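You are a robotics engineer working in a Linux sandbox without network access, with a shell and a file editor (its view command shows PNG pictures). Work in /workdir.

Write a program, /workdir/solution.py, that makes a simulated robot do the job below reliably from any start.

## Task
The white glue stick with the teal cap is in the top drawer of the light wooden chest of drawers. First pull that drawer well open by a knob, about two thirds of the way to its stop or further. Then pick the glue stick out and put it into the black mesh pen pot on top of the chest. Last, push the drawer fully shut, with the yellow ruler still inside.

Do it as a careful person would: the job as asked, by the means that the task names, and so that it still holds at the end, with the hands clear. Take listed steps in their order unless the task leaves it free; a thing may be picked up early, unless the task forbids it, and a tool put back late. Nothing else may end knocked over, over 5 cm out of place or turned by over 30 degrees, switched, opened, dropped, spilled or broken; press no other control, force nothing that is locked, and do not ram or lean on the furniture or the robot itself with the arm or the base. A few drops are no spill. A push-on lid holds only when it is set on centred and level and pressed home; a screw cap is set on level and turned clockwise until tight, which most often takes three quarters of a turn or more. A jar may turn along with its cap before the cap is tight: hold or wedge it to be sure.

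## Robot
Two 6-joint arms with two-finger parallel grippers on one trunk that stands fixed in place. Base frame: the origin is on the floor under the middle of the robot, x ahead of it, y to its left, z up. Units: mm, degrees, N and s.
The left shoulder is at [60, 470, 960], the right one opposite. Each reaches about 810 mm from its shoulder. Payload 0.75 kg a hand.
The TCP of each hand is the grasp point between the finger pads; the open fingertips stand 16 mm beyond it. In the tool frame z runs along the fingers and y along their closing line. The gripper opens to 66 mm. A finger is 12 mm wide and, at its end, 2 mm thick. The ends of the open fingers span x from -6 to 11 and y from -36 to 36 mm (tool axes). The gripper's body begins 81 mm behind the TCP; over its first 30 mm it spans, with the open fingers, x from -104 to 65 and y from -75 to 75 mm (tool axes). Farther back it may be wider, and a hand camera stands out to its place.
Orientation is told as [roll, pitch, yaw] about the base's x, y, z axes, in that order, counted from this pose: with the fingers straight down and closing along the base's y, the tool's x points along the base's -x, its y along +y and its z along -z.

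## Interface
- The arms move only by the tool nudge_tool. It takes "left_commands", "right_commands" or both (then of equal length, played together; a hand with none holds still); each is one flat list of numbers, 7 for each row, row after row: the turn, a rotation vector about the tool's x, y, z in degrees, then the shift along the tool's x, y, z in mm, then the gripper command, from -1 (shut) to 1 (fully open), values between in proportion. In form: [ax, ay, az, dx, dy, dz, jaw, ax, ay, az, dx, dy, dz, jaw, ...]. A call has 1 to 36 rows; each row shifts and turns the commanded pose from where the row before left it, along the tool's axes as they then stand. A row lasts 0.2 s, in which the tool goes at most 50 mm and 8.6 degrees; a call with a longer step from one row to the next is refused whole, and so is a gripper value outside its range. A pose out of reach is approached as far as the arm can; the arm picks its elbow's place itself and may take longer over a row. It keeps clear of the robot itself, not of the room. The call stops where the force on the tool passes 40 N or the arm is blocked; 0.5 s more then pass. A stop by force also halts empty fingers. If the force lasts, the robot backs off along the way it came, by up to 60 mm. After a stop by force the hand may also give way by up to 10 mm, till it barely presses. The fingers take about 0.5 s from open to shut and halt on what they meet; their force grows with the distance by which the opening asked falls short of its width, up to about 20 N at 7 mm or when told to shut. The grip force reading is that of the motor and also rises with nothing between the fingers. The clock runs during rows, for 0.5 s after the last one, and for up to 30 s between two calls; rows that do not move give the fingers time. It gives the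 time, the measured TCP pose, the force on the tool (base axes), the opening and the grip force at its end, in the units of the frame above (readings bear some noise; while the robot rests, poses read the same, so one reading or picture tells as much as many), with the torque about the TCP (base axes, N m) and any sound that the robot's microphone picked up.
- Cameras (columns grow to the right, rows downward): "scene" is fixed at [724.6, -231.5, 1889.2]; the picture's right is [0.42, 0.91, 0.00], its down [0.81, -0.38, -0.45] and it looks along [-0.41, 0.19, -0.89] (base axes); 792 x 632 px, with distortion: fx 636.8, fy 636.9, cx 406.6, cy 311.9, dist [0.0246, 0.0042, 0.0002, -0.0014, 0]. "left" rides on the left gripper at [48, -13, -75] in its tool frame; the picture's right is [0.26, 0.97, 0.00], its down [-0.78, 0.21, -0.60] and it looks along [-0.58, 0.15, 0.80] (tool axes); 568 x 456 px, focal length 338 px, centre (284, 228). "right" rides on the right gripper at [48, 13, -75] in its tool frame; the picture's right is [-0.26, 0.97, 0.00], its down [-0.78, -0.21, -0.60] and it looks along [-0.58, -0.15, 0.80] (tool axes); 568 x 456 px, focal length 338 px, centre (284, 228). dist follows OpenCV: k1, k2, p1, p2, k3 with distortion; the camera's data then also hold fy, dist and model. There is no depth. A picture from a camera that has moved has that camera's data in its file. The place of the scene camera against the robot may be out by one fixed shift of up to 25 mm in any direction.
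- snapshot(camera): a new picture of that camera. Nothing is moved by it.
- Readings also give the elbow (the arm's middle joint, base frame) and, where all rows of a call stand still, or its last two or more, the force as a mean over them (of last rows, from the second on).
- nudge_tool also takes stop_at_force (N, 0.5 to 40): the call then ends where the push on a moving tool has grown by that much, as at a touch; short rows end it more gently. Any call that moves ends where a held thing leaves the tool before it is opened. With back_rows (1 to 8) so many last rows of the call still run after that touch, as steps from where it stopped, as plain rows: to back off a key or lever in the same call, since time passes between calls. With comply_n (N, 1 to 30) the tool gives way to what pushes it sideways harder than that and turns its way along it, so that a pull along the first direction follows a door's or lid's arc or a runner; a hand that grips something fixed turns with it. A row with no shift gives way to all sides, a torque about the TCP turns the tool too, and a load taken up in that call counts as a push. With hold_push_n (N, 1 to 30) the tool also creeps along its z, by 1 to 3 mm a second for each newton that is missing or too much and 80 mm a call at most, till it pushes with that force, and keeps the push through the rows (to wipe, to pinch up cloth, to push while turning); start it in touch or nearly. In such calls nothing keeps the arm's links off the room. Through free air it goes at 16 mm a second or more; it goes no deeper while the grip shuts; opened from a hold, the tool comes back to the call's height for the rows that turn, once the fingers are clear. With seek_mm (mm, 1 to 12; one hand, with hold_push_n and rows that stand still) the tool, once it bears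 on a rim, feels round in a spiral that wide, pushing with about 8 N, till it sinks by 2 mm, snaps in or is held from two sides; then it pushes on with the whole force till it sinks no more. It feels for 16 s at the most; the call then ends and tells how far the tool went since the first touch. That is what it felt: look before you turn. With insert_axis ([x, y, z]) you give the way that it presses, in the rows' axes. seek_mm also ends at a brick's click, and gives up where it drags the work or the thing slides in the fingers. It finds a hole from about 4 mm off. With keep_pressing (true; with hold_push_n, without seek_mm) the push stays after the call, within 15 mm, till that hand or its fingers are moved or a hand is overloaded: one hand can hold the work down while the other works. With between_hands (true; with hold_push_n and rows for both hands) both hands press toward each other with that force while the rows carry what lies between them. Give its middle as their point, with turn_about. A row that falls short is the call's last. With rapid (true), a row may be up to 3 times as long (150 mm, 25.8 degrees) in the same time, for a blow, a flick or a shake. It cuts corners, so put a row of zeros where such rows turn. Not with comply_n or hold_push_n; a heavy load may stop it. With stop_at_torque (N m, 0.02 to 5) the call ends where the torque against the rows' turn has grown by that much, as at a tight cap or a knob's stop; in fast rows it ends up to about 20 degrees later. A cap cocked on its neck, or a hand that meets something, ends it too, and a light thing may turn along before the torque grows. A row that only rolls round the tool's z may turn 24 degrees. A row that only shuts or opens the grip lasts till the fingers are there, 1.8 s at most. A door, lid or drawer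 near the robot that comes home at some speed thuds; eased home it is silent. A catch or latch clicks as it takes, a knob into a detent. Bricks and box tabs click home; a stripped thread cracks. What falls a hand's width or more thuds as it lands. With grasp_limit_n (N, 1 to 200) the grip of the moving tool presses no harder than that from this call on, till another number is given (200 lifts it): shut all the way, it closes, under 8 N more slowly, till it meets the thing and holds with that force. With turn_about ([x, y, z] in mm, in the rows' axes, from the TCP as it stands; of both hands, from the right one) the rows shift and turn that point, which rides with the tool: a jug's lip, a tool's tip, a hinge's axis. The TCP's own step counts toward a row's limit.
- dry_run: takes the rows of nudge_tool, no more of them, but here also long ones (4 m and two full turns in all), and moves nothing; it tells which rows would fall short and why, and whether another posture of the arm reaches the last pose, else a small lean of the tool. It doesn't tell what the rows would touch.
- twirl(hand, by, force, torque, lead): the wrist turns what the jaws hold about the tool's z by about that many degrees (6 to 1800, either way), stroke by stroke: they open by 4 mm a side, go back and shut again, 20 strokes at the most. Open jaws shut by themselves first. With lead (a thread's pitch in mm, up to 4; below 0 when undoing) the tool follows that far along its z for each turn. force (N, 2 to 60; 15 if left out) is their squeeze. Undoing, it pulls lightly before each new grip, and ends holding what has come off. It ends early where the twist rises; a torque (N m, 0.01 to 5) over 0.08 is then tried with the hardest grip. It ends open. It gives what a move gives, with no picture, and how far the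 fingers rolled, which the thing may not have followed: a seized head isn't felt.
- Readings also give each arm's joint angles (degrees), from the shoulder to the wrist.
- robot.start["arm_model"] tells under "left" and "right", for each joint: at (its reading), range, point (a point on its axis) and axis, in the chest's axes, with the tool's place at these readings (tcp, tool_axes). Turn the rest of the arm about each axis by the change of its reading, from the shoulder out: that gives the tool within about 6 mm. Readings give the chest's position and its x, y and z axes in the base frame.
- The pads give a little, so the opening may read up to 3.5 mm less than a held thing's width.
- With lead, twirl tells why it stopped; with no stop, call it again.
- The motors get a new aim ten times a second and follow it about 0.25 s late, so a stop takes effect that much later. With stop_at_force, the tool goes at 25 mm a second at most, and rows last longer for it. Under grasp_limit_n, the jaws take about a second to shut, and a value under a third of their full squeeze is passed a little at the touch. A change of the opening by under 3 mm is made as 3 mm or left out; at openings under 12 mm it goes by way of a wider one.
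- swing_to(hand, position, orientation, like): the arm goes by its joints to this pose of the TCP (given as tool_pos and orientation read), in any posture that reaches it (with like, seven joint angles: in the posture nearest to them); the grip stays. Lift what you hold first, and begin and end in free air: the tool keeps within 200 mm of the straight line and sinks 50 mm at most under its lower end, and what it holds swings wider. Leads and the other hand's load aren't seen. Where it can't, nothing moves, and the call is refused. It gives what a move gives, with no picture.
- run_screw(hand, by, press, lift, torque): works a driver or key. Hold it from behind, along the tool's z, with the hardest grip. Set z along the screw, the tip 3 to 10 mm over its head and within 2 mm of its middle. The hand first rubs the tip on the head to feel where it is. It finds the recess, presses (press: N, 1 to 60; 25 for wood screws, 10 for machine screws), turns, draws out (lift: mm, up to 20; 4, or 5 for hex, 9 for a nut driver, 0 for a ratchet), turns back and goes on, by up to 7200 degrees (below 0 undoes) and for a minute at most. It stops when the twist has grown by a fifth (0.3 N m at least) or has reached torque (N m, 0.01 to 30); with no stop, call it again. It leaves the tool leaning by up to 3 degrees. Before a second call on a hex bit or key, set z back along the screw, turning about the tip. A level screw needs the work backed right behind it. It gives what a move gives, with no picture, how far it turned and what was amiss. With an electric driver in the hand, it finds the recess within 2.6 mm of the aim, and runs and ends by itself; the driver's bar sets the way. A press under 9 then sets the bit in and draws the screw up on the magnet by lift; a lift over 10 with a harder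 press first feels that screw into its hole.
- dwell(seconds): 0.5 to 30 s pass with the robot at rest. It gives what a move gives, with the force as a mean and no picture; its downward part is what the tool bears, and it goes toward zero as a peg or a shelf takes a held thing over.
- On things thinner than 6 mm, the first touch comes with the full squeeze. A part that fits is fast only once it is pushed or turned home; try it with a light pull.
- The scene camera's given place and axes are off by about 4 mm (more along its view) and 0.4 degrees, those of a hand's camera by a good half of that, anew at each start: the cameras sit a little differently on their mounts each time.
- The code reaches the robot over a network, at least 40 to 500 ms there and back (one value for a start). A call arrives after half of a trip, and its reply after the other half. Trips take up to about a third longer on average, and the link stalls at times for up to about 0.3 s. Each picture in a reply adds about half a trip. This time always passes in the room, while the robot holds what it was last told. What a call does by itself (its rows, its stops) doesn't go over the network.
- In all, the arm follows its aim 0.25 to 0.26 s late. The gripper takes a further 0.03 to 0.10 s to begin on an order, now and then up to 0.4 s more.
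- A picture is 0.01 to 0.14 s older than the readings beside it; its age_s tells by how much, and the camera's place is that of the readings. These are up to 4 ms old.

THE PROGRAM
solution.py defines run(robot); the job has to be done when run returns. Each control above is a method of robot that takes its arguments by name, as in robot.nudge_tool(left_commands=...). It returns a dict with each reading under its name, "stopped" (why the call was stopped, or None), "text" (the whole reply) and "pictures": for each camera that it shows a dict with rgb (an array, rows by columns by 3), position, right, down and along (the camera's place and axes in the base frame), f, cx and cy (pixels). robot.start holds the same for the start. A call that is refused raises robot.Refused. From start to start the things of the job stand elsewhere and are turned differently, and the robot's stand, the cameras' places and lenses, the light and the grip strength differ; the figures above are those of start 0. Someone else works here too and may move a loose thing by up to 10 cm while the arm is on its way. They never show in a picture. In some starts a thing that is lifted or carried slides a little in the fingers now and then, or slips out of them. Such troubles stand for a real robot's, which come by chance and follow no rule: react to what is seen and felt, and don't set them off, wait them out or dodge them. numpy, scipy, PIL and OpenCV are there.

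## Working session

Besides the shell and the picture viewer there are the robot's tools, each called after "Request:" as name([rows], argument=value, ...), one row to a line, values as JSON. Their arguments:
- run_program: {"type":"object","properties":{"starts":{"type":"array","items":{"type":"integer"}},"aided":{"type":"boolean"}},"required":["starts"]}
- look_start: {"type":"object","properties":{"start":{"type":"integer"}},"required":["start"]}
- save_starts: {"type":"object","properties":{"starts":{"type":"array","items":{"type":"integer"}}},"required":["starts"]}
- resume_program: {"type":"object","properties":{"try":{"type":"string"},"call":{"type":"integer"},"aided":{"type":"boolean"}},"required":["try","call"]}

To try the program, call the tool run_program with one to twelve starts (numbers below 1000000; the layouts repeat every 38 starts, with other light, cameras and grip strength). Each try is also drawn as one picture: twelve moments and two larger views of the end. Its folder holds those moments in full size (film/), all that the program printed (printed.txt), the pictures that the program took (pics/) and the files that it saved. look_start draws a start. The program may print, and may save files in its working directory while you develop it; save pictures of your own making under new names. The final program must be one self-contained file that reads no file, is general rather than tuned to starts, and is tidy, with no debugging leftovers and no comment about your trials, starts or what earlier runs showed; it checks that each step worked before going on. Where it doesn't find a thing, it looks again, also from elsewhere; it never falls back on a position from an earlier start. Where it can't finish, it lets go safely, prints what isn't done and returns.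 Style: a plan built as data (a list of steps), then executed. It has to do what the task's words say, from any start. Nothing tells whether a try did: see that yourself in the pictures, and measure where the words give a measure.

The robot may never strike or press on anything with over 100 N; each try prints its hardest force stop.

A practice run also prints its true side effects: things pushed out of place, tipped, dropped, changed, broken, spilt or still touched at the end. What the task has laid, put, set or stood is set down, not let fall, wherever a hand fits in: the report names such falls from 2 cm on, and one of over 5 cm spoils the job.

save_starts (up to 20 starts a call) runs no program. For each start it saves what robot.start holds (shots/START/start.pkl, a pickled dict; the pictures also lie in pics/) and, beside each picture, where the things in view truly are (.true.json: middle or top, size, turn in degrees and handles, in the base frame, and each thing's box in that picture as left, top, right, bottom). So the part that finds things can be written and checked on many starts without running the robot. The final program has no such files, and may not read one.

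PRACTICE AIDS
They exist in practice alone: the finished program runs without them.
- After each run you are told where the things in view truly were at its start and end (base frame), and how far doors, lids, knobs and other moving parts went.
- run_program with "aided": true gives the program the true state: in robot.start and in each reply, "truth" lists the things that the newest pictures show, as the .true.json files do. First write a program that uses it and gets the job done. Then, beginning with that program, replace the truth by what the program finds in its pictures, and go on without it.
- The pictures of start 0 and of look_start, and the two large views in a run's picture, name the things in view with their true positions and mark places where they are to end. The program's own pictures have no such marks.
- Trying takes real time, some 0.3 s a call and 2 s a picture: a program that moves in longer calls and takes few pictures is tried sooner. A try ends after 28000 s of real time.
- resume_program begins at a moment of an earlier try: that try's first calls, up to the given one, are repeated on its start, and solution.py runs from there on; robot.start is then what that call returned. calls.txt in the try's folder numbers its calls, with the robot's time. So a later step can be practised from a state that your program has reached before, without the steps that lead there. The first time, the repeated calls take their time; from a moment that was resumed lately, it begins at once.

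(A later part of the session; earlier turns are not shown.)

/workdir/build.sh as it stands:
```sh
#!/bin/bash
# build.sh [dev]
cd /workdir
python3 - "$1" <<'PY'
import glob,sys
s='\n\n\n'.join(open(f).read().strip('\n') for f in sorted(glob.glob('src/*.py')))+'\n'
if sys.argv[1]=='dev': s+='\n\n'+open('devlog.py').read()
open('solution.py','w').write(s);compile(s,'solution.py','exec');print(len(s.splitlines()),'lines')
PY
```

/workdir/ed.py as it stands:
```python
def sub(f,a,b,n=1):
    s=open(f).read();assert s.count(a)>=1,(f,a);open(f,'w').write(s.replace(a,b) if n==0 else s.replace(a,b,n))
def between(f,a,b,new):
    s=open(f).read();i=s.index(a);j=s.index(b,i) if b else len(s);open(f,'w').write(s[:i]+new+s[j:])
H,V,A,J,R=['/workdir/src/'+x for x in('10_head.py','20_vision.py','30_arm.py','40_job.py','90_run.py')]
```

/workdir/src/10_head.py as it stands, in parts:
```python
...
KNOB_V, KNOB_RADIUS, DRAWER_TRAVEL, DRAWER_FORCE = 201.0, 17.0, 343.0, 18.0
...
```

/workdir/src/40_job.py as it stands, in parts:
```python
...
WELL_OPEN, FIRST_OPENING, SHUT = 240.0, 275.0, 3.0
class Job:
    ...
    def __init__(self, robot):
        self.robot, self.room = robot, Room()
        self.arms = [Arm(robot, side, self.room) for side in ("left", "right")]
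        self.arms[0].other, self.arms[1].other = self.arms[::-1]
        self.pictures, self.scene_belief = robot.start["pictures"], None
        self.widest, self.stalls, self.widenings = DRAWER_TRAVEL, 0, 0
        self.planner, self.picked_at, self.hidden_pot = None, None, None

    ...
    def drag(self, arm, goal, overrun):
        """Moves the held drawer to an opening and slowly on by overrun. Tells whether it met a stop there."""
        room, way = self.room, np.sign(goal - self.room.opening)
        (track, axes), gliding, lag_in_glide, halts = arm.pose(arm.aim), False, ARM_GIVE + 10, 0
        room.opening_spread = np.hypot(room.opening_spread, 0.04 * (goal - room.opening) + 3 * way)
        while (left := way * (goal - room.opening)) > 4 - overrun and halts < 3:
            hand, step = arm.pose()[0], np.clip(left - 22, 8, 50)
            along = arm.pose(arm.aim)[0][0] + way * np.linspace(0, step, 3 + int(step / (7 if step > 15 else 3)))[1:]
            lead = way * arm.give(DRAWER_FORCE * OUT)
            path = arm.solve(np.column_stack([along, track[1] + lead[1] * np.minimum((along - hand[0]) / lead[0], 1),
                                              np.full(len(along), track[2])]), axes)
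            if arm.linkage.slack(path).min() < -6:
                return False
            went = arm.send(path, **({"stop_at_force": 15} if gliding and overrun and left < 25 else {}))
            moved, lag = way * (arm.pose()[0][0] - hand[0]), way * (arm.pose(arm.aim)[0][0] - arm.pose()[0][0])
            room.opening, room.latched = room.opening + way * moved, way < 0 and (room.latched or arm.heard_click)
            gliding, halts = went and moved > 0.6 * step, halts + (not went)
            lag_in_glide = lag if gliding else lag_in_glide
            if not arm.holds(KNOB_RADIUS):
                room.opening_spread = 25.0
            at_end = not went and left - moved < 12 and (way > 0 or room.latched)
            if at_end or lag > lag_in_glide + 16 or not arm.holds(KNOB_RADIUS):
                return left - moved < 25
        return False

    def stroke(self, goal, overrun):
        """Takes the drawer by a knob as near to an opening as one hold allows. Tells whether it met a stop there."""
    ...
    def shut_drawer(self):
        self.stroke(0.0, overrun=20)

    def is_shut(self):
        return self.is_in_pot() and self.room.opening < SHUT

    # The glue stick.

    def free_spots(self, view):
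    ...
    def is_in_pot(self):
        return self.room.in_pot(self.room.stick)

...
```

```bash
cd /workdir && cat src/30_arm.py
```

```text
# ---------------------------------------------------------------- the arms

class Linkage:
    """The geometry of one arm in the base frame. A pose is a place and the tool's axes."""

    UPPER, FORE, HAND, BEND = 305.9, 300.0, 199.7, 11.31
    LOW, HIGH = np.array([-92, -98, 24, -168, 12, -168]), np.array([92, 66, 165, 168, 120, 168])

    def __init__(self, side):
        mirror = -1 if side == "left" else 1
        self.signs = np.array([mirror, 1, 1, mirror, 1, mirror])
        self.shoulder = np.array([60.0, -470.0 * mirror, 960.0])

    def chain(self, joints):
        """Elbow, wrist and tool axes."""
        q = np.moveaxis(joints * self.signs, -1, 0)
        waist = about(2, q[0])
        elbow = self.shoulder + self.UPPER * (waist @ about(1, q[1] + self.BEND))[..., 2]
        forearm = waist @ about(1, q[1] + q[2])
        return elbow, elbow + self.FORE * forearm[..., 2], forearm @ about(2, q[3]) @ about(1, q[4]) @ about(2, q[5])

    def pose(self, joints):
        _, wrist, axes = self.chain(joints)
        return wrist + self.HAND * axes[..., 2], axes

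    def solve(self, place, axes):
        """The joints for a pose; one that is too far off gives a straight elbow, which has no slack."""
        def angle(a, b, opposite):
            return np.degrees(np.arccos(np.clip((a * a + b * b - opposite ** 2) / (2 * a * b), -1, 1)))

        def bearing(y, x):
            return np.degrees(np.arctan2(y, x))

        x, y, z = np.moveaxis(place - self.HAND * axes[..., 2] - self.shoulder, -1, 0)
        reach, waist = np.sqrt(x * x + y * y + z * z), bearing(y, x)
        lift = bearing(np.hypot(x, y), z) - angle(reach, self.UPPER, self.FORE) - self.BEND
        elbow = 180 - angle(self.UPPER, self.FORE, reach) + self.BEND
        wrist = np.swapaxes(about(2, waist) @ about(1, lift + elbow), -1, -2) @ axes
        return self.signs * np.stack([waist, lift, elbow, bearing(wrist[..., 1, 2], wrist[..., 0, 2]),
                                      np.degrees(np.arccos(np.clip(wrist[..., 2, 2], -1, 1))),
                                      bearing(wrist[..., 2, 1], -wrist[..., 2, 0])], -1)

    def slack(self, joints):
        """Degrees that are left to the nearest end of a joint's useful range."""
        return np.minimum(joints - self.LOW, self.HIGH - joints).min(-1)

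    def between(self, start, end, pace):
        """Joints from start to end, without the first, with the tool going at most pace mm a step."""
        place, axes = self.pose(np.linspace(start, end, 11))
        shift = np.linalg.norm(np.diff(place, axis=0), axis=1).max()
        turn = max(np.linalg.norm(spin_of(np.swapaxes(axes[:-1], 1, 2) @ axes[1:]), axis=1).max(),
                   np.abs(end - start).max() / 10)
        return np.linspace(start, end, 2 + int(10 * max(shift, 5 * turn) / pace))[1:]


class Room:
    """What is known about the chest and the things; gap tells how far points are from all that."""

    def __init__(self):
        self.origin, self.axes = np.zeros(3), np.eye(3)
        self.opening, self.opening_spread, self.latched = 0.0, 1.0, True
        self.pot, self.stick, self.holder = None, None, None

    def from_base(self, points):
        return (points - self.origin) @ self.axes

    def to_base(self, points):
        return self.origin + points @ self.axes.T

    def note_opening(self, opening, spread):
        self.opening, self.opening_spread = float(np.clip(opening, 0, DRAWER_TRAVEL)), max(spread, 1.0)

    def widest_opening(self):
        """How far the drawer can go before it meets the robot or its stop."""
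        openings = np.arange(1, DRAWER_TRAVEL + 1)
        edge = line((FACE_U, -FACE_HALF, PLATE[0, 2]), (FACE_U, FACE_HALF, PLATE[0, 2]))
        gaps = box_distance(self.to_base(edge + openings[:, None, None] * OUT), PLATE).min(1)
        return float(np.cumprod(gaps > 0).sum())

    def in_pot(self, stick):
        return stick is not None and stick[0, 2] > POT_RIM - 20 and np.linalg.norm(stick[0, :2] - self.pot) < POT_RADIUS

    def has_place_for(self, stick):
        """Whether a stick can be there: in the pot, or else clear of it and of the chest."""
        points = np.linspace(*stick, 9)[1:-1]
        from_pot = segment_distance(points, *np.array([(*self.pot, TOP_Z), (*self.pot, POT_RIM)])) - POT_RADIUS
        return self.in_pot(stick) or min(from_pot.min(), box_distance(points, chest_boxes(self.opening)).min()) > 2

    def kept_clear(self, opening):
        """Boxes that the arms stay out of: other things stand on the back of the top, tall ones farthest back."""
        behind_pot = 0 if self.pot is None else self.pot[0] - POT_RADIUS - 10
        boxes = [[(TOP_BACK, -TOP_HALF - 20, TOP_Z), (min(-160, behind_pot), TOP_HALF, 1330)],
                 [(TOP_BACK, -TOP_HALF, TOP_Z), (-100, TOP_HALF, 965)]]
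        if self.stick is None and self.holder is None:
            boxes.append([(BOX_BACK, -BOX_HALF, BOX_FLOOR), (FACE_BACK + opening, BOX_HALF, BOX_RIM)])
        return np.array(boxes)

    def gap(self, points, opening, ignore):
        boxes = [*chest_boxes(opening), *self.kept_clear(opening)]
        for centre in knob_centres(opening)[2 if "knob" in ignore else 0:4]:
            boxes.append(centre + [(FACE_U, -KNOB_RADIUS, -KNOB_RADIUS), (8, KNOB_RADIUS, KNOB_RADIUS)])
        gaps = [box_distance(points, boxes)]
        if self.pot is not None:
            from_wall = np.hypot(points[..., 0] - self.pot[0], points[..., 1] - self.pot[1]) - POT_RADIUS - 2
            gaps.append(np.hypot(from_wall, points[..., 2] - np.clip(points[..., 2], TOP_Z, POT_RIM - 4)) - 4)
        if self.stick is not None and "stick" not in ignore:
            gaps.append(segment_distance(points, *np.linspace(*self.stick, 17)[[1, -2]]) - STICK_RADIUS)
        return np.min(gaps, 0)


class Arm:
    """One arm. Joints are as read; poses are where the hand truly is, in the chest's frame.

    The belief holds the errors of the six joints and of the chest's place.
    """

    SPREAD = [1.2, 0.8, 0.8, 3.0, 2.0, 3.0, 10.0, 10.0, 4.0]
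    HOME = np.array([0.0, -19.3, 90.8, 0, 108.9, 0])
    # How far each joint's command runs ahead before the joint's friction gives.
    PLAY = np.array([0.15, 1.0, 0.4, 0.2, 0.25, 0.15])
    # How far a free joint may rest from its command.
    SAG = np.array([2.0, 4.5, 2.5, 3.0, 2.5, 3.0])

    def __init__(self, robot, side, room):
        self.robot, self.side, self.room, self.linkage = robot, side, room, Linkage(side)
        self.belief, self.other, self.home = Belief.around(0, self.SPREAD), None, self.HOME
        self.jaw, self.load, self.strain, self.troubles = 1.0, None, np.zeros(6), []
        self.read(robot.start)
        self.aim = self.joints_at_look = self.joints
        self.told_mount = Camera.of(robot.start["pictures"][side]).inside(*self.linkage.pose(self.joints))
        self.mount_change, self.mount_score = np.zeros(6), 0

    # Where the arm is.

    def read(self, reply):
        roll, pitch, yaw = reply[f"{self.side}_orientation"]
        axes = about(2, yaw) @ about(1, pitch) @ about(0, roll) @ np.diag([-1, 1, -1])
        self.joints = self.linkage.solve(np.array(reply[f"{self.side}_tool_pos"]), axes)
        self.width, self.heard_click = reply[f"{self.side}_grip_width"], "click" in reply["text"]

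    def pose(self, joints=None, errors=None):
        joints = self.joints if joints is None else joints
        errors = self.belief.mean if errors is None else errors
        place, axes = self.linkage.pose(joints + errors[:6])
        return self.room.from_base(place) + errors[6:9], self.room.axes.T @ axes

    def solve(self, place, axes):
        errors = self.belief.mean
        return self.linkage.solve(self.room.to_base(place - errors[6:]), self.room.axes @ axes) - errors[:6]

    def spheres(self, joints, width, ignore=()):
        """Centres and radii of spheres that cover the hand, its load and the arm."""
        place, axes = self.pose(joints)
        elbow, wrist, _ = self.linkage.chain(joints + self.belief.mean[:6])
        links = [wrist + share * (elbow - wrist) for share in (0.2, 0.4, 0.6, 0.8, 1)]
        links += [elbow + share * (self.linkage.shoulder - elbow) for share in (0.15, 0.3)]
        local, radii = hand_spheres(width)
        load = [] if self.load is None or "load" in ignore else list(np.linspace(*self.load, 9)[1:-1])
        local = np.vstack([local, *load])
        centres = np.concatenate([place[..., None, :] + local @ np.swapaxes(axes, -1, -2),
                                  self.room.from_base(np.stack(links, -2)) + self.belief.mean[6:]], -2)
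        return centres, np.concatenate([radii, [STICK_RADIUS] * len(load), [45.0] * len(links)])

    def gaps(self, joints, width=None, opening=None, ignore=(), other_joints=None):
        """For each posture and sphere: the gap to the room, the robot's body, the other arm and its own forearm."""
        centres, radii = self.spheres(joints, self.width if width is None else width, ignore)
        gaps = np.minimum(self.room.gap(centres, self.room.opening if opening is None else opening, ignore),
                          box_distance(self.room.to_base(centres - self.belief.mean[6:]), BODY)) - radii
        others, other_radii = self.other.spheres(self.other.joints if other_joints is None else other_joints, JAW_MAX)
        apart = cdist([others[0], *others[other_radii > 40]], centres.reshape(-1, 3)).min(0)
        gaps = np.minimum(gaps, apart.reshape(gaps.shape) - radii - 100)
        palm = (radii > STICK_RADIUS) & (radii < 25)
        forearm = segment_distance(centres[..., palm, :], centres[..., -7:-6, :], centres[..., -3:-2, :])
        gaps[..., palm] = np.minimum(gaps[..., palm], 3 * (forearm - radii[palm] - 25))
        return gaps

    def clearance(self, *posture, **surroundings):
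        return self.gaps(*posture, **surroundings).min(-1)

    def ease(self, pose, width, opening=None, ignore=()):
        """For many poses: the lesser of slack and clearance, with the other arm at home; -inf if out of reach."""
        joints = self.solve(*pose)
        slack = self.linkage.slack(joints)
        ease, reached = np.full(len(slack), -np.inf), slack > 0
        if reached.any():
            clearance = self.clearance(joints[reached], width, opening, ignore, self.other.home)
            ease[reached] = np.minimum(slack[reached], clearance)
        # A posture near which things have gone wrong twice counts as a tight one.
        if len(self.troubles) > 1:
            ease = np.minimum(ease, 0.5 + np.sort(cdist(joints, self.troubles, "chebyshev"))[:, 1] / 4)
        return ease

    def choose_home(self):
        """Where the arm waits: straight ahead, or turned inward as far as it takes to stand clear."""
        homes = self.HOME + np.outer(range(0, 61, 10), np.eye(6)[0])
        self.home = homes[np.minimum(self.clearance(homes, other_joints=self.HOME), 45).argmax()]

    def is_home(self):
        return np.abs(self.joints - self.home).max() < 5

    def holds(self, radius):
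        """Whether the fingers are as far apart as on a round thing of this radius."""
        return -7 < self.width - 2 * radius < 3

    def give(self, force):
        """How far the command must run ahead for a level force: the arm is stiff along its reach, soft across it."""
        reach = unit((self.pose()[0] - self.room.from_base(self.linkage.shoulder)) * (1, 1, 0))
        return 1.6 * force - 1.4 * (force @ reach) * reach

    def faded(self, joints):
        """The belief as it holds for another posture than that of the last look."""
        fade = 0.01 + min(0.12, np.abs(joints - self.joints_at_look).max() / 500)
        return Belief(self.belief.mean, (1 - fade) * self.belief.cov + fade * np.diag(np.square(self.SPREAD)))

    def doubt(self, joints):
        """How far the hand is likely to be from where it is thought to be, in this posture."""
        steps = np.linalg.cholesky(self.faded(joints).cov).T
        moved = [self.pose(joints, self.belief.mean + step)[0] for step in steps]
        return np.linalg.norm(moved - self.pose(joints)[0], 2)

    def margin(self, joints):
        """The gap to keep in free moves to this posture."""
        return np.clip(2 * self.doubt(joints), 14, 40)

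    # Seeing.

    def mount(self):
        return self.told_mount.nudged(self.mount_change)

    def calibrate_mount(self, raw):
        """The open fingers in a picture tell how the camera truly sits on the hand."""
        fingers = finger_outline()
        match = EdgeMatch(Picture(raw["rgb"]), lambda change: (self.told_mount.nudged(change), fingers),
                          Belief.around(0, [0.2] * 3 + [2.0] * 3), 900, noise=1.5)
        if match.score > self.mount_score:
            self.mount_change, self.mount_score = match.belief.mean, match.score

    def see_load(self, raw):
        """Corrects where the stick sits between the fingers, in which it may slide and swivel."""
        view = View(self.mount(), Picture(raw["rgb"], free_of_fingers(self.mount(), self.width, None)))
        along = unit(self.load[1] - self.load[0])
        slid = [(self.load + slide * along - STICK_IN_HAND) @ about(1, swivel).T + STICK_IN_HAND
                for slide, swivel in combinations((0, 12, 24), (-25, 0, 25))]
        as_it_was, anew = (sharpened(view, sticks, (5, 0.7, 5), 1, 7) for sticks in ([self.load], slid))
        score, stick = anew if anew[0] > as_it_was[0] + 6 else as_it_was
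        if score > GOOD_STICK_MATCH:
            self.load = stick * (1, 0, 1)

    def look(self, raw=None):
        """Corrects the belief and the drawer's opening by a picture, a new one unless it is given."""
        raw = raw or self.robot.snapshot(camera=self.side)["pictures"][self.side]
        if self.width > JAW_MAX - 2:
            self.calibrate_mount(raw)
        if self.load is not None:
            self.see_load(raw)
        match, fresh = self.match(raw, self.faded(self.joints)), self.match(raw, Belief.around(0, self.SPREAD))
        if fresh.score > 1.5 * max(match.score, 10) + 25:
            match = fresh
        sure = match.score > GOOD_MATCH
        if sure:
            self.belief, self.joints_at_look = match.belief.first(9), self.joints
            self.room.note_opening(match.belief.mean[9], np.sqrt(match.belief.cov[9, 9]))
        return View(match.model(np.append(self.belief.mean, 0))[0], match.picture, sure)

    def match(self, raw, belief):
        """Matches the chest to one of this hand's pictures."""
        told, mount = Camera.of(raw), self.mount()
        axes = told.axes.T @ self.told_mount.axes
        joints = self.linkage.solve(told.place - axes @ self.told_mount.place, axes)
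        chest = ChestOutline(mount.outside(*self.pose(joints)).place, self.room.opening)
        return EdgeMatch(Picture(raw["rgb"], free_of_fingers(mount, self.width, self.load)),
                         lambda numbers: (mount.outside(*self.pose(joints, numbers)), chest.at(numbers[9])),
                         belief.joined([self.room.opening], [self.room.opening_spread]))

    # Moving.

    def send(self, path, **options):
        """Commands these joints, a row each. Tells whether the rows ran to their end."""
        for first in range(0, len(path), 36):
            aims = np.vstack([self.aim, path[first:first + 36]])
            places, axes = self.linkage.pose(aims)
            back = np.swapaxes(axes[:-1], 1, 2)
            rows = np.column_stack([spin_of(back @ axes[1:]), turned(back, np.diff(places, axis=0)),
                                    np.full(len(back), self.jaw)])
            reply = self.robot.nudge_tool(**{f"{self.side}_commands": rows.ravel().tolist()}, **options)
            self.read(reply)
            went = not reply["stopped"] and "out of reach" not in reply["text"]
            self.aim, self.strain = (aims[-1], self.strains(aims, 1)[-1]) if went else (self.joints, np.zeros(6))
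            if self.load is not None and (not self.holds(STICK_RADIUS) or "left the tool" in (reply["stopped"] or "")):
                self.load = None
                raise Failure("it slipped out of the fingers")
            if not went:
                return False
        return True

    def strains(self, path, gain):
        """How much of each joint's play is taken up along a path whose steps count gain times."""
        return np.array(list(itertools.accumulate(
            gain * np.diff(path, axis=0), lambda strain, step: np.clip(strain + step, -self.PLAY, self.PLAY),
            initial=self.strain)))[1:]

    def grip(self, width):
        """Moves the fingers. On letting go the robot may shift its command, which a slight wiggle then brings out."""
        self.jaw = 2 * width / JAW_MAX - 1
        self.send(self.aim + np.outer((0, 0, 0, 0, 0.03, 0), np.eye(6)[0]))

    def relax(self):
        """Takes the command back to where the arm is, so that it presses on nothing."""
        self.send(self.linkage.between(self.aim, self.joints, 10))

    def slide(self, place, axes, pace=10, within=np.inf):
        """Goes straight to a pose, and makes up for what the joints lag till it is within so far of it.

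        The joints' friction alone can stop a move, so it goes on after a stop, twice at most.
        """
        stops = 0
        for _ in range(5):
            start = self.pose()
            length = max(np.linalg.norm(place - start[0]), 5 * np.linalg.norm(spin_of(start[1].T @ axes)))
            path = np.vstack([self.joints, self.solve(*straight(start, (place, axes), 2 + int(length / pace)))])
            if (self.linkage.slack(path[1:]).min() < min(self.linkage.slack(self.joints), 0) - 4
                    or np.abs(np.diff(path, axis=0)).max() > 20):
                raise Failure("a straight move is out of reach")
            sag = self.aim - self.joints - self.strain
            went = self.send(path[1:] + sag + self.strains(path, self.PLAY / 0.15))
            if np.linalg.norm(self.pose()[0] - place) < (within if went else min(within, 10)):
                return
            stops, pace = stops + (not went), 6
            if stops > 2:
                raise Failure("the hand met something")
        if np.linalg.norm(self.pose()[0] - place) > within + 5:
            raise Failure("the hand did not get to its goal")

    def try_ways(self, joints, width, moves):
        """Places, axes and gaps along ways from a posture; the moves tell the shift and the tilt at each step."""
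        place, axes = self.pose(joints)
        places, all_axes = place + moves[..., :3], axes @ about(1, moves[..., 3])
        paths = self.solve(places, all_axes)
        reached = self.linkage.slack(paths) > min(0, self.linkage.slack(joints) - 1)
        reached &= np.abs(np.diff(paths, axis=1, prepend=paths[:, :1])).max(-1) < 7
        reached = reached.cumprod(1) > 0
        gaps = np.full(reached.shape + self.gaps(joints, width).shape, -100.0)
        gaps[reached] = self.gaps(paths[reached], width) if reached.any() else 0
        return places, all_axes, gaps

    def way_out(self, joints, width):
        """The poses by which the hand gets clear from a posture: just one, if a straight move will do."""
        backward = -self.pose(joints)[1][:, 2]
        ways = combinations((0, 1, 2), (0, 1, 2), (-1, 0, 1), (-1, 0, 1)) @ [backward, UP, OUT / 2, SIDEWAYS / 2]
        ways = np.array([(*way, tilt) for tilt in (0, -0.18, 0.18, -0.4, 0.4)
                         for way in unit(ways[np.linalg.norm(ways, axis=1) > 0.9])])
        lengths = np.arange(6, 151, 6)
        places, axes, gaps = self.try_ways(joints, width, lengths[:, None] * ways[:, None])
        closer, clearance = np.maximum(np.minimum(self.gaps(joints, width), 10) - gaps, 0).max(-1), gaps.min(-1)
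        risk = closer ** 2 / 4 + closer * (clearance < 1) * 4 + np.maximum(10 - clearance, 0) / 8
        worth = np.minimum(clearance, 45) - risk.cumsum(1) - lengths / 20 - 30 * np.abs(ways[:, 3:])
        best = np.unravel_index(worth.argmax(), worth.shape)
        return [(places[best], axes[best])] if clearance[best] > 18 else self.winding_way_out(joints, width, ways)

    def winding_way_out(self, joints, width, ways):
        """The poses after four legs, which are bred by chance and choice from these straight ways."""
        legs, random = np.repeat(4 * ways[:, None], 4, 1), np.random.default_rng(0)
        for spread in np.geomspace(2.5, 0.15, 25):
            places, axes, gaps = self.try_ways(joints, width, np.repeat(legs, 5, 1).cumsum(1))
            clearance = gaps.min(-1)
            worth = (4 * np.minimum(clearance[:, -1], 25) - 0.1 * (np.maximum(10 - clearance, 0) ** 2).sum(1)
                     + 0.15 * places[:, -1, 2] - 0.3 * np.linalg.norm(legs, axis=-1).sum(1))
            legs = np.repeat(legs[np.argsort(-worth)[:25]], 12, 0)
            changed = (np.arange(len(legs)) % 12 > 0)[:, None, None] * (random.random((len(legs), 4, 1)) < 0.6)
            legs += spread * changed * random.normal(0, (1, 1, 1, 0.6), legs.shape)
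        best = worth.argmax()
        if clearance[best].min() < min(self.clearance(joints, width), 0) - 2:
            raise Failure("there is no free way for the hand")
        return list(zip(places[best, 4::5], axes[best, 4::5]))

    def withdraw(self):
        """Takes the hand out of a tight place."""
        for enough in (40, 12):
            if self.clearance(self.joints) < enough:
                *bends, end = self.way_out(self.joints, self.width)
                for pose in bends:
                    self.slide(*pose, pace=8, within=4)
                self.slide(*end, within=15)

    def enter(self, pose):
        """Goes to a pose; into a tight place it follows the way out backward, looking as it goes."""
        joints, stations = self.solve(*pose), [pose]
        if self.clearance(joints) < 8:
            stations += self.way_out(joints, self.width)
        self.travel(self.solve(*stations.pop()))
        for station in reversed(stations):
            self.look()
            self.slide(*station, pace=8, within=3)

    def leg_cost(self, start, end, need):
        """What a straight move by the joints costs for being close to things; inf if a gap is less than needed.

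        The pot may be moved at any time, so all the room that it can take up counts as a thing.
        """
        path = self.linkage.between(start, end, 12)
        gaps, (centres, radii) = self.gaps(path), self.spheres(path, self.width)
        lack = np.maximum(50 - np.minimum(gaps, box_distance(centres, ROOM_OF_POT) - radii), 0)
        return (lack ** 2 @ np.minimum(radii, STICK_RADIUS)).sum() / 2500 if (gaps >= need).all() else np.inf

    def route(self, goal, random):
        """Stations on a short and roomy way to these joints, or None."""
        ends, margin = np.array([self.joints, goal]), self.margin(goal)
        at_ends, (places, axes) = self.gaps(ends), self.pose(ends)
        need = np.minimum(np.clip(at_ends.min() - 1, 0, margin), at_ends[0] - 1)
        shares = random.dirichlet([0.6] * 3, (200, 2))[:, [0, 1, 1, 0, 1, 0]]
        vias = dot(shares, np.array([*ends, self.home]).T) + random.normal((0, -8, 0, 0, 0, 0), 11, (200, 6))
        vias = np.vstack([*(self.solve(places + height * UP, axes) for height in (35, 70, 140)), vias])
        stations = np.vstack([ends, vias[(self.linkage.slack(vias) > 0) & (self.clearance(vias) > margin)][:60]])
        costs = np.linalg.norm((stations[:, None] - stations) * (1, 1, 1, 0.4, 0.4, 0.2), axis=-1) + 10
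        checked = np.zeros(costs.shape, bool)
        while True:
            before, way = dijkstra(costs, indices=1, return_predecessors=True)[1], [0]
            while before[way[-1]] >= 0:
                way.append(before[way[-1]])
            legs = [leg for leg in zip(way, way[1:]) if not checked[leg]]
            if not legs:
                return list(stations[way[1:]]) if way[-1] == 1 else None
            leg = min(legs, key=min)
            costs[leg, leg[::-1]] += self.leg_cost(*stations[list(leg)], need)
            checked[leg, leg[::-1]] = True

    def glide(self, goal, pace):
        """Goes straight by the joints, the command running ahead by their play and the stretched arm's droop."""
        ends = np.array([self.joints, goal]) + np.sign(goal - self.joints) * self.PLAY
        ends[:, 1] += 0.8 - np.linalg.norm((self.linkage.chain(ends)[1] - self.linkage.shoulder)[:, :2], axis=1) / 250
        return self.send(np.vstack([self.linkage.between(self.aim, ends[0], pace), self.linkage.between(*ends, pace)]))

    def travel(self, goal):
        """Goes to these joints through free air; after a stop or a miss it goes on more slowly."""
        for pace in (28, 14, 9):
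            if self.clearance(self.joints) < 6:
                self.withdraw()
            if (np.abs(self.aim - self.joints) > self.SAG).any():
                self.aim = self.joints + self.strain
            stations = next(filter(None, (self.route(goal, np.random.default_rng(seed)) for seed in range(4))), None)
            if stations is None:
                raise Failure("there is no free way for the arm")
            went = all(self.glide(station, pace) for station in stations)
            if went and (np.abs(self.joints - goal) < self.SAG + 1).all():
                return
        raise Failure("the arm did not get to its goal")
```

```bash
cd /workdir && cat src/35_plans.py; cat seq.sh sm.sh
```

```text
# ---------------------------------------------------------------- choosing how to hold things

KNOB_IN_HAND, STICK_IN_HAND = np.array([2.5, 0.0, 1.0]), np.array([2.5, 0.0, 4.0])
PICK_WIDTHS, RELEASE_WIDTH = (52.0, 41.0, 34.0), 36.0
# From how far the hand comes straight at what it is to grip: as a rule, and at least.
STAND_OFF, LEAST_STAND_OFF = 80.0, 30.0
# How far above the pot's floor the stick may be let go: the pot is nearly as deep as the stick is long.
FALLS = (5, 11, 17, 23, 29, 35)
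# How far below the top of its cap the stick is best held, so that it may slide a little and stay in the fingers.
SAFE_DEPTH = 28
# How far the command may have to run ahead of the soft arm before the drawer follows.
ARM_GIVE = 25.0
LEAST_EASE = -3.0
# The worth below which a plan is worth bettering, and that which a second pick costs.
POOR, RELAY_COST = -42.0, 20.0


def backed(pose, distance):
    """A pose drawn back along the fingers."""
    return pose[0] - distance * pose[1][..., 2], pose[1]


def knob_pose(knob, opening, axes):
    return knob_centres(opening)[knob] - axes @ KNOB_IN_HAND, axes


def plan_stroke(arms, start, goal):
    """The arm, knob and tool axes that take the drawer nearest to an opening in one go, and how far that is."""
    openings = np.linspace(start, goal, 2 + int(abs(goal - start) / 15))
    lead = np.sign(goal - start) * ARM_GIVE
    roll, lean = combinations(range(0, 360, 10), range(-55, 56, 5)).T
    closing = about(0, roll)[..., 1]
    all_axes = hand_axes(closing, spin(lean[:, None] * closing) @ -OUT)
    options = []
    for arm, knob in itertools.product(arms, (0, 1)):
        def ease(axes, opening):
            hold = knob_pose(knob, opening, axes)
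            return np.min([arm.ease(backed(hold, back), JAW_MAX, opening, ["knob", "stick"])
                           for back in np.linspace(0, STAND_OFF, 5)], 0)

        least, left = ease(all_axes, start), np.arange(len(all_axes))
        for opening in openings[1:]:
            left = left[least[left] > 0]
            pulling = arm.linkage.slack(arm.solve(*knob_pose(knob, opening + lead, all_axes[left])))
            least[left] = np.min([least[left], ease(all_axes[left], opening), 3 + pulling], 0)
            left = left[least[left] > 0]
            if not len(left):
                break
            worth = np.minimum(least[left], 3) * 5 - np.abs(lean[left]) * 0.4
            options.append((abs(opening - start) / 2 + 40 * (opening == goal) + worth.max() - arm.doubt(arm.joints),
                            arm, knob, all_axes[left[worth.argmax()]], opening))
    if not options:
        raise Failure("no knob can be reached")
    return max(options, key=lambda option: option[0])[1:]


def comfort(ease):
    """What so much room is worth to a plan, from 0 down. At a pinch it may use up the hand's safety margin."""
    return np.where(ease > LEAST_EASE, -0.25 * np.maximum(12 - ease, 0) ** 2, -np.inf)


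def angle_of(load):
    """The angle between a load and the fingers."""
    along = load[1] - load[0]
    return np.degrees(np.arctan2(-along[0], along[2]))


def all_round(load, stick):
    """The poses, all round a stick, in which it sits in the hand as this load."""
    along = unit(stick[1] - stick[0])
    closing = circle(np.zeros(3), along, 1, 72)
    axes = hand_axes(closing, spin(angle_of(load) * closing) @ along)
    return stick[1] - axes @ load[1], axes


def upright(load, heading, lean, foot):
    """Poses in which a load has its foot at a place and leans by so much; above 0, toward the hand."""
    angle, closing = angle_of(load), about(2, heading)[..., 1]
    axes = hand_axes(closing, spin((angle + np.copysign(1, angle) * lean)[..., None] * closing) @ -UP)
    return foot - axes @ load[1], axes


def plan_into_pot(arm, load, pot):
    """The worth of the best way to take a load over the pot's rim and down to just above its floor.

    With it comes a function that gives the two poses of that way for any load and place of the pot.
    """
    heading, lean, fall, shift = combinations(range(0, 360, 10), range(-10, 21, 5), FALLS, (-8, 0, 8, 16)).T
    away = upright(load, heading, lean + 30, 0)[1][..., 2] * (1, 1, 0)
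    foot = np.outer(POT_FLOOR + fall, UP) + shift[:, None] * unit(away)
    at_rim = shift - (POT_RIM - POT_FLOOR - fall) * np.tan(np.radians(lean))

    def way(chosen, load, pot):
        return [upright(load, heading[chosen], np.minimum(lean[chosen] + 15, 25), np.array([*pot, POT_RIM + 25])),
                upright(load, heading[chosen], lean[chosen], foot[chosen] + (*pot, 0))]

    worth = comfort(POT_RADIUS - 2 - STICK_RADIUS - np.maximum(np.abs(shift), np.abs(at_rim)) - 3)
    slack = arm.linkage.slack(arm.solve(*way(..., load, pot)[0]))
    worth += np.where(slack > 0, comfort(slack), -np.inf)
    worth -= 0.5 * fall + 4 * (fall > 20) + 0.1 * np.abs(lean)
    left = np.flatnonzero(np.isfinite(worth))
    worth[left] += comfort(arm.ease(way(left, load, pot)[1], RELEASE_WIDTH, ignore=["load", "stick"]))
    return worth.max(), functools.partial(way, worth.argmax())


def plan_onto_floor(arm, load, stick):
    """The same for setting a load down so that it stands or lies as this stick."""
    def way(chosen, load):
        places, axes = all_round(load, stick)
        return [(places[chosen] + height * UP, axes[chosen]) for height in (45, 3)]

    worth = comfort(np.min([arm.ease(pose, PICK_WIDTHS[1], ignore=["load", "stick"]) for pose in way(..., load)], 0))
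    return worth.max(), functools.partial(way, worth.argmax())


class Grasp:
    """A pinch across the stick, so deep below the top of its cap and at this angle to its axis.

    The fingers come open to this width, from the side that has most room.
    """

    def __init__(self, stick, arm, width, depth, angle, stand_off):
        self.arm, self.width, self.depth, self.angle, self.stand_off = arm, width, depth, angle, stand_off
        # Round a lying stick the fingertips have to come close to the floor, so they take it by their very ends.
        shallow = 0 if is_standing(stick) else 3
        self.load = STICK_IN_HAND + shallow * UP + np.outer((-depth, STICK_LENGTH - depth), about(1, -angle)[:, 2])
        places, axes = all_round(self.load, stick)
        ease = np.full(len(places), np.inf)
        for back in np.linspace(2 * shallow, stand_off, 5):
            left = ease > LEAST_EASE
            ease[left] = np.minimum(ease[left], arm.ease(backed((places[left], axes[left]), back), width,
                                                         ignore=["load", "stick"]))
        worth = comfort(ease) - 0.02 * np.abs(arm.solve(places, axes) - arm.home).max(1)
        self.axes = axes[worth.argmax()]
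        self.worth = (worth.max() - 0.1 * depth - 0.1 * max(SAFE_DEPTH - depth, 0) ** 2 - 0.05 * abs(angle)
                      - 0.03 * (PICK_WIDTHS[0] - width) ** 2)

    def pose(self, stick):
        return stick[0] - self.axes @ self.load[0], self.axes


class Planner:
    """Finds how to get the stick into a pot: at once, or by way of one of the free spots on the drawer's floor."""

    def __init__(self, arms, pot, spots):
        self.arms, self.pot, self.spots, self.known = arms, pot, spots, {}

    def grasps(self, stick, widths=PICK_WIDTHS, depths=(13, 18, 23, 28, 50, 75), spacing=5, stand_off=STAND_OFF):
        """The grasps that there is room for, from the best one down."""
        steepest = 90 if is_standing(stick) else 135
        choices = itertools.product(self.arms, widths, depths, range(-steepest, steepest + 1, spacing), [stand_off])
        grasps = [Grasp(stick, *choice) for choice in choices]
        return sorted((grasp for grasp in grasps if np.isfinite(grasp.worth)), key=lambda grasp: -grasp.worth)

    def best(self, grasps, plan):
        """The grasp that is best together with what a plan does next, and the worth of both."""
        best, most = None, -np.inf
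        for grasp in itertools.takewhile(lambda grasp: grasp.worth > most, grasps):
            kind = plan, grasp.arm, grasp.load.tobytes()
                self.known[kind] = plan(grasp.arm, grasp.load)[0]
            if grasp.worth + self.known[kind] > most:
                best, most = grasp, grasp.worth + self.known[kind]
        return best, most

    def direct(self, arm, load):
        return plan_into_pot(arm, load, self.pot)

    def by_relay(self, arm, load):
        """The worth of the best way to set a load down and take it anew, and how the stick is then to be set."""
        return max(((plan_onto_floor(arm, load, stick)[0] + worth - RELAY_COST, stick) for worth, stick in self.relays),
                   key=lambda relay: relay[0], default=(-np.inf, None))

    def relays(self):
        """The standing and the lying sticks that are best taken to the pot, each after its worth."""
        standing = [standing_stick(spot, BOX_FLOOR) for spot in self.spots]
        lying = [lying_stick((*spot, heading), BOX_FLOOR)
                 for spot in self.spots[::2] for heading in (65, 115, 245, 295)]
        relays = []
        for sticks in (standing, lying):
            worths = [self.best(self.grasps(stick, PICK_WIDTHS[:1], (23,), 15), self.direct)[1] for stick in sticks]
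            relays += sorted(zip(worths, sticks), key=lambda relay: -relay[0])[:10]
        return relays

    def choose(self, stick):
        """The best grasp of a stick and its worth, or None and -inf."""
        for stand_off in (STAND_OFF, LEAST_STAND_OFF):
            grasps = self.grasps(stick, stand_off=stand_off)
            grasp, worth = self.best(grasps, self.direct)
            if worth < POOR:
                grasp, worth = max((grasp, worth), self.best(grasps[:80], self.by_relay), key=lambda choice: choice[1])
            if grasp:
                break
        return grasp, worth
#!/bin/bash
for a in "$@"; do for r in runs/$a; do echo -n "${r#runs/}: "; grep -E "^> (take|put|set_down|set_aside|recover|stroke|view_of)|^     pot False|PRINT|out of reach|thud|SABOT" $r/trace.txt | sed -E 's/^> ([a-z_]+).*/\1/; s/^ +pot False.*/NOPOT/; s/PRINT (.*)/[\1]/; s/.*out of reach, app.*/SHORT/; s/.*thud.*/THUD/' | tr '\n' ' ' | cut -c1-${W:-400} | tr -d '\n'; echo; done; done
#!/bin/bash
# summary of traces
for r in "$@"; do echo "== $r"; grep -E "^(< (choose|plan_stroke|free_spots_)|> (take|set_down|set_aside|recover|give)|PRINT|   STOPPED|   SOUND|     load|     pot)" runs/$r/trace.txt | sed -E 's/stopped in row [0-9]+ //; s/\(the readings.*//; s/\(array//; s/np\.(float|int)64//g' | cut -c1-${W:-170}; done
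```

```bash
cd /workdir && cp -r src src_ctx9 && python3 - <<'E'
from ed import *
sub(J,"""        self.widest, self.stalls, self.widenings = DRAWER_TRAVEL, 0, 0
""","""        self.widest, self.stalls, self.widenings, self.pushes = DRAWER_TRAVEL, 0, 0, 0
""")
sub(J,"""        self.stroke(0.0, overrun=20)

    def is_shut(self):
        return self.is_in_pot() and self.room.opening < SHUT
""","""        self.stroke(0.0, overrun=20)
        self.pushes += self.room.opening < SHUT

    def is_shut(self):
        \"\"\"The drawer clicks as it comes home; without a click, it has to look shut after each of two pushes.\"\"\"
        return self.is_in_pot() and self.room.opening < SHUT and (self.room.latched or self.pushes > 1)
""")
sub(J,"room, way = self.room, np.sign(goal - self.room.opening)","room, way = self.room, 1 if goal > self.room.opening else -1")
E
./build.sh dev
```

```text
1872 lines
```

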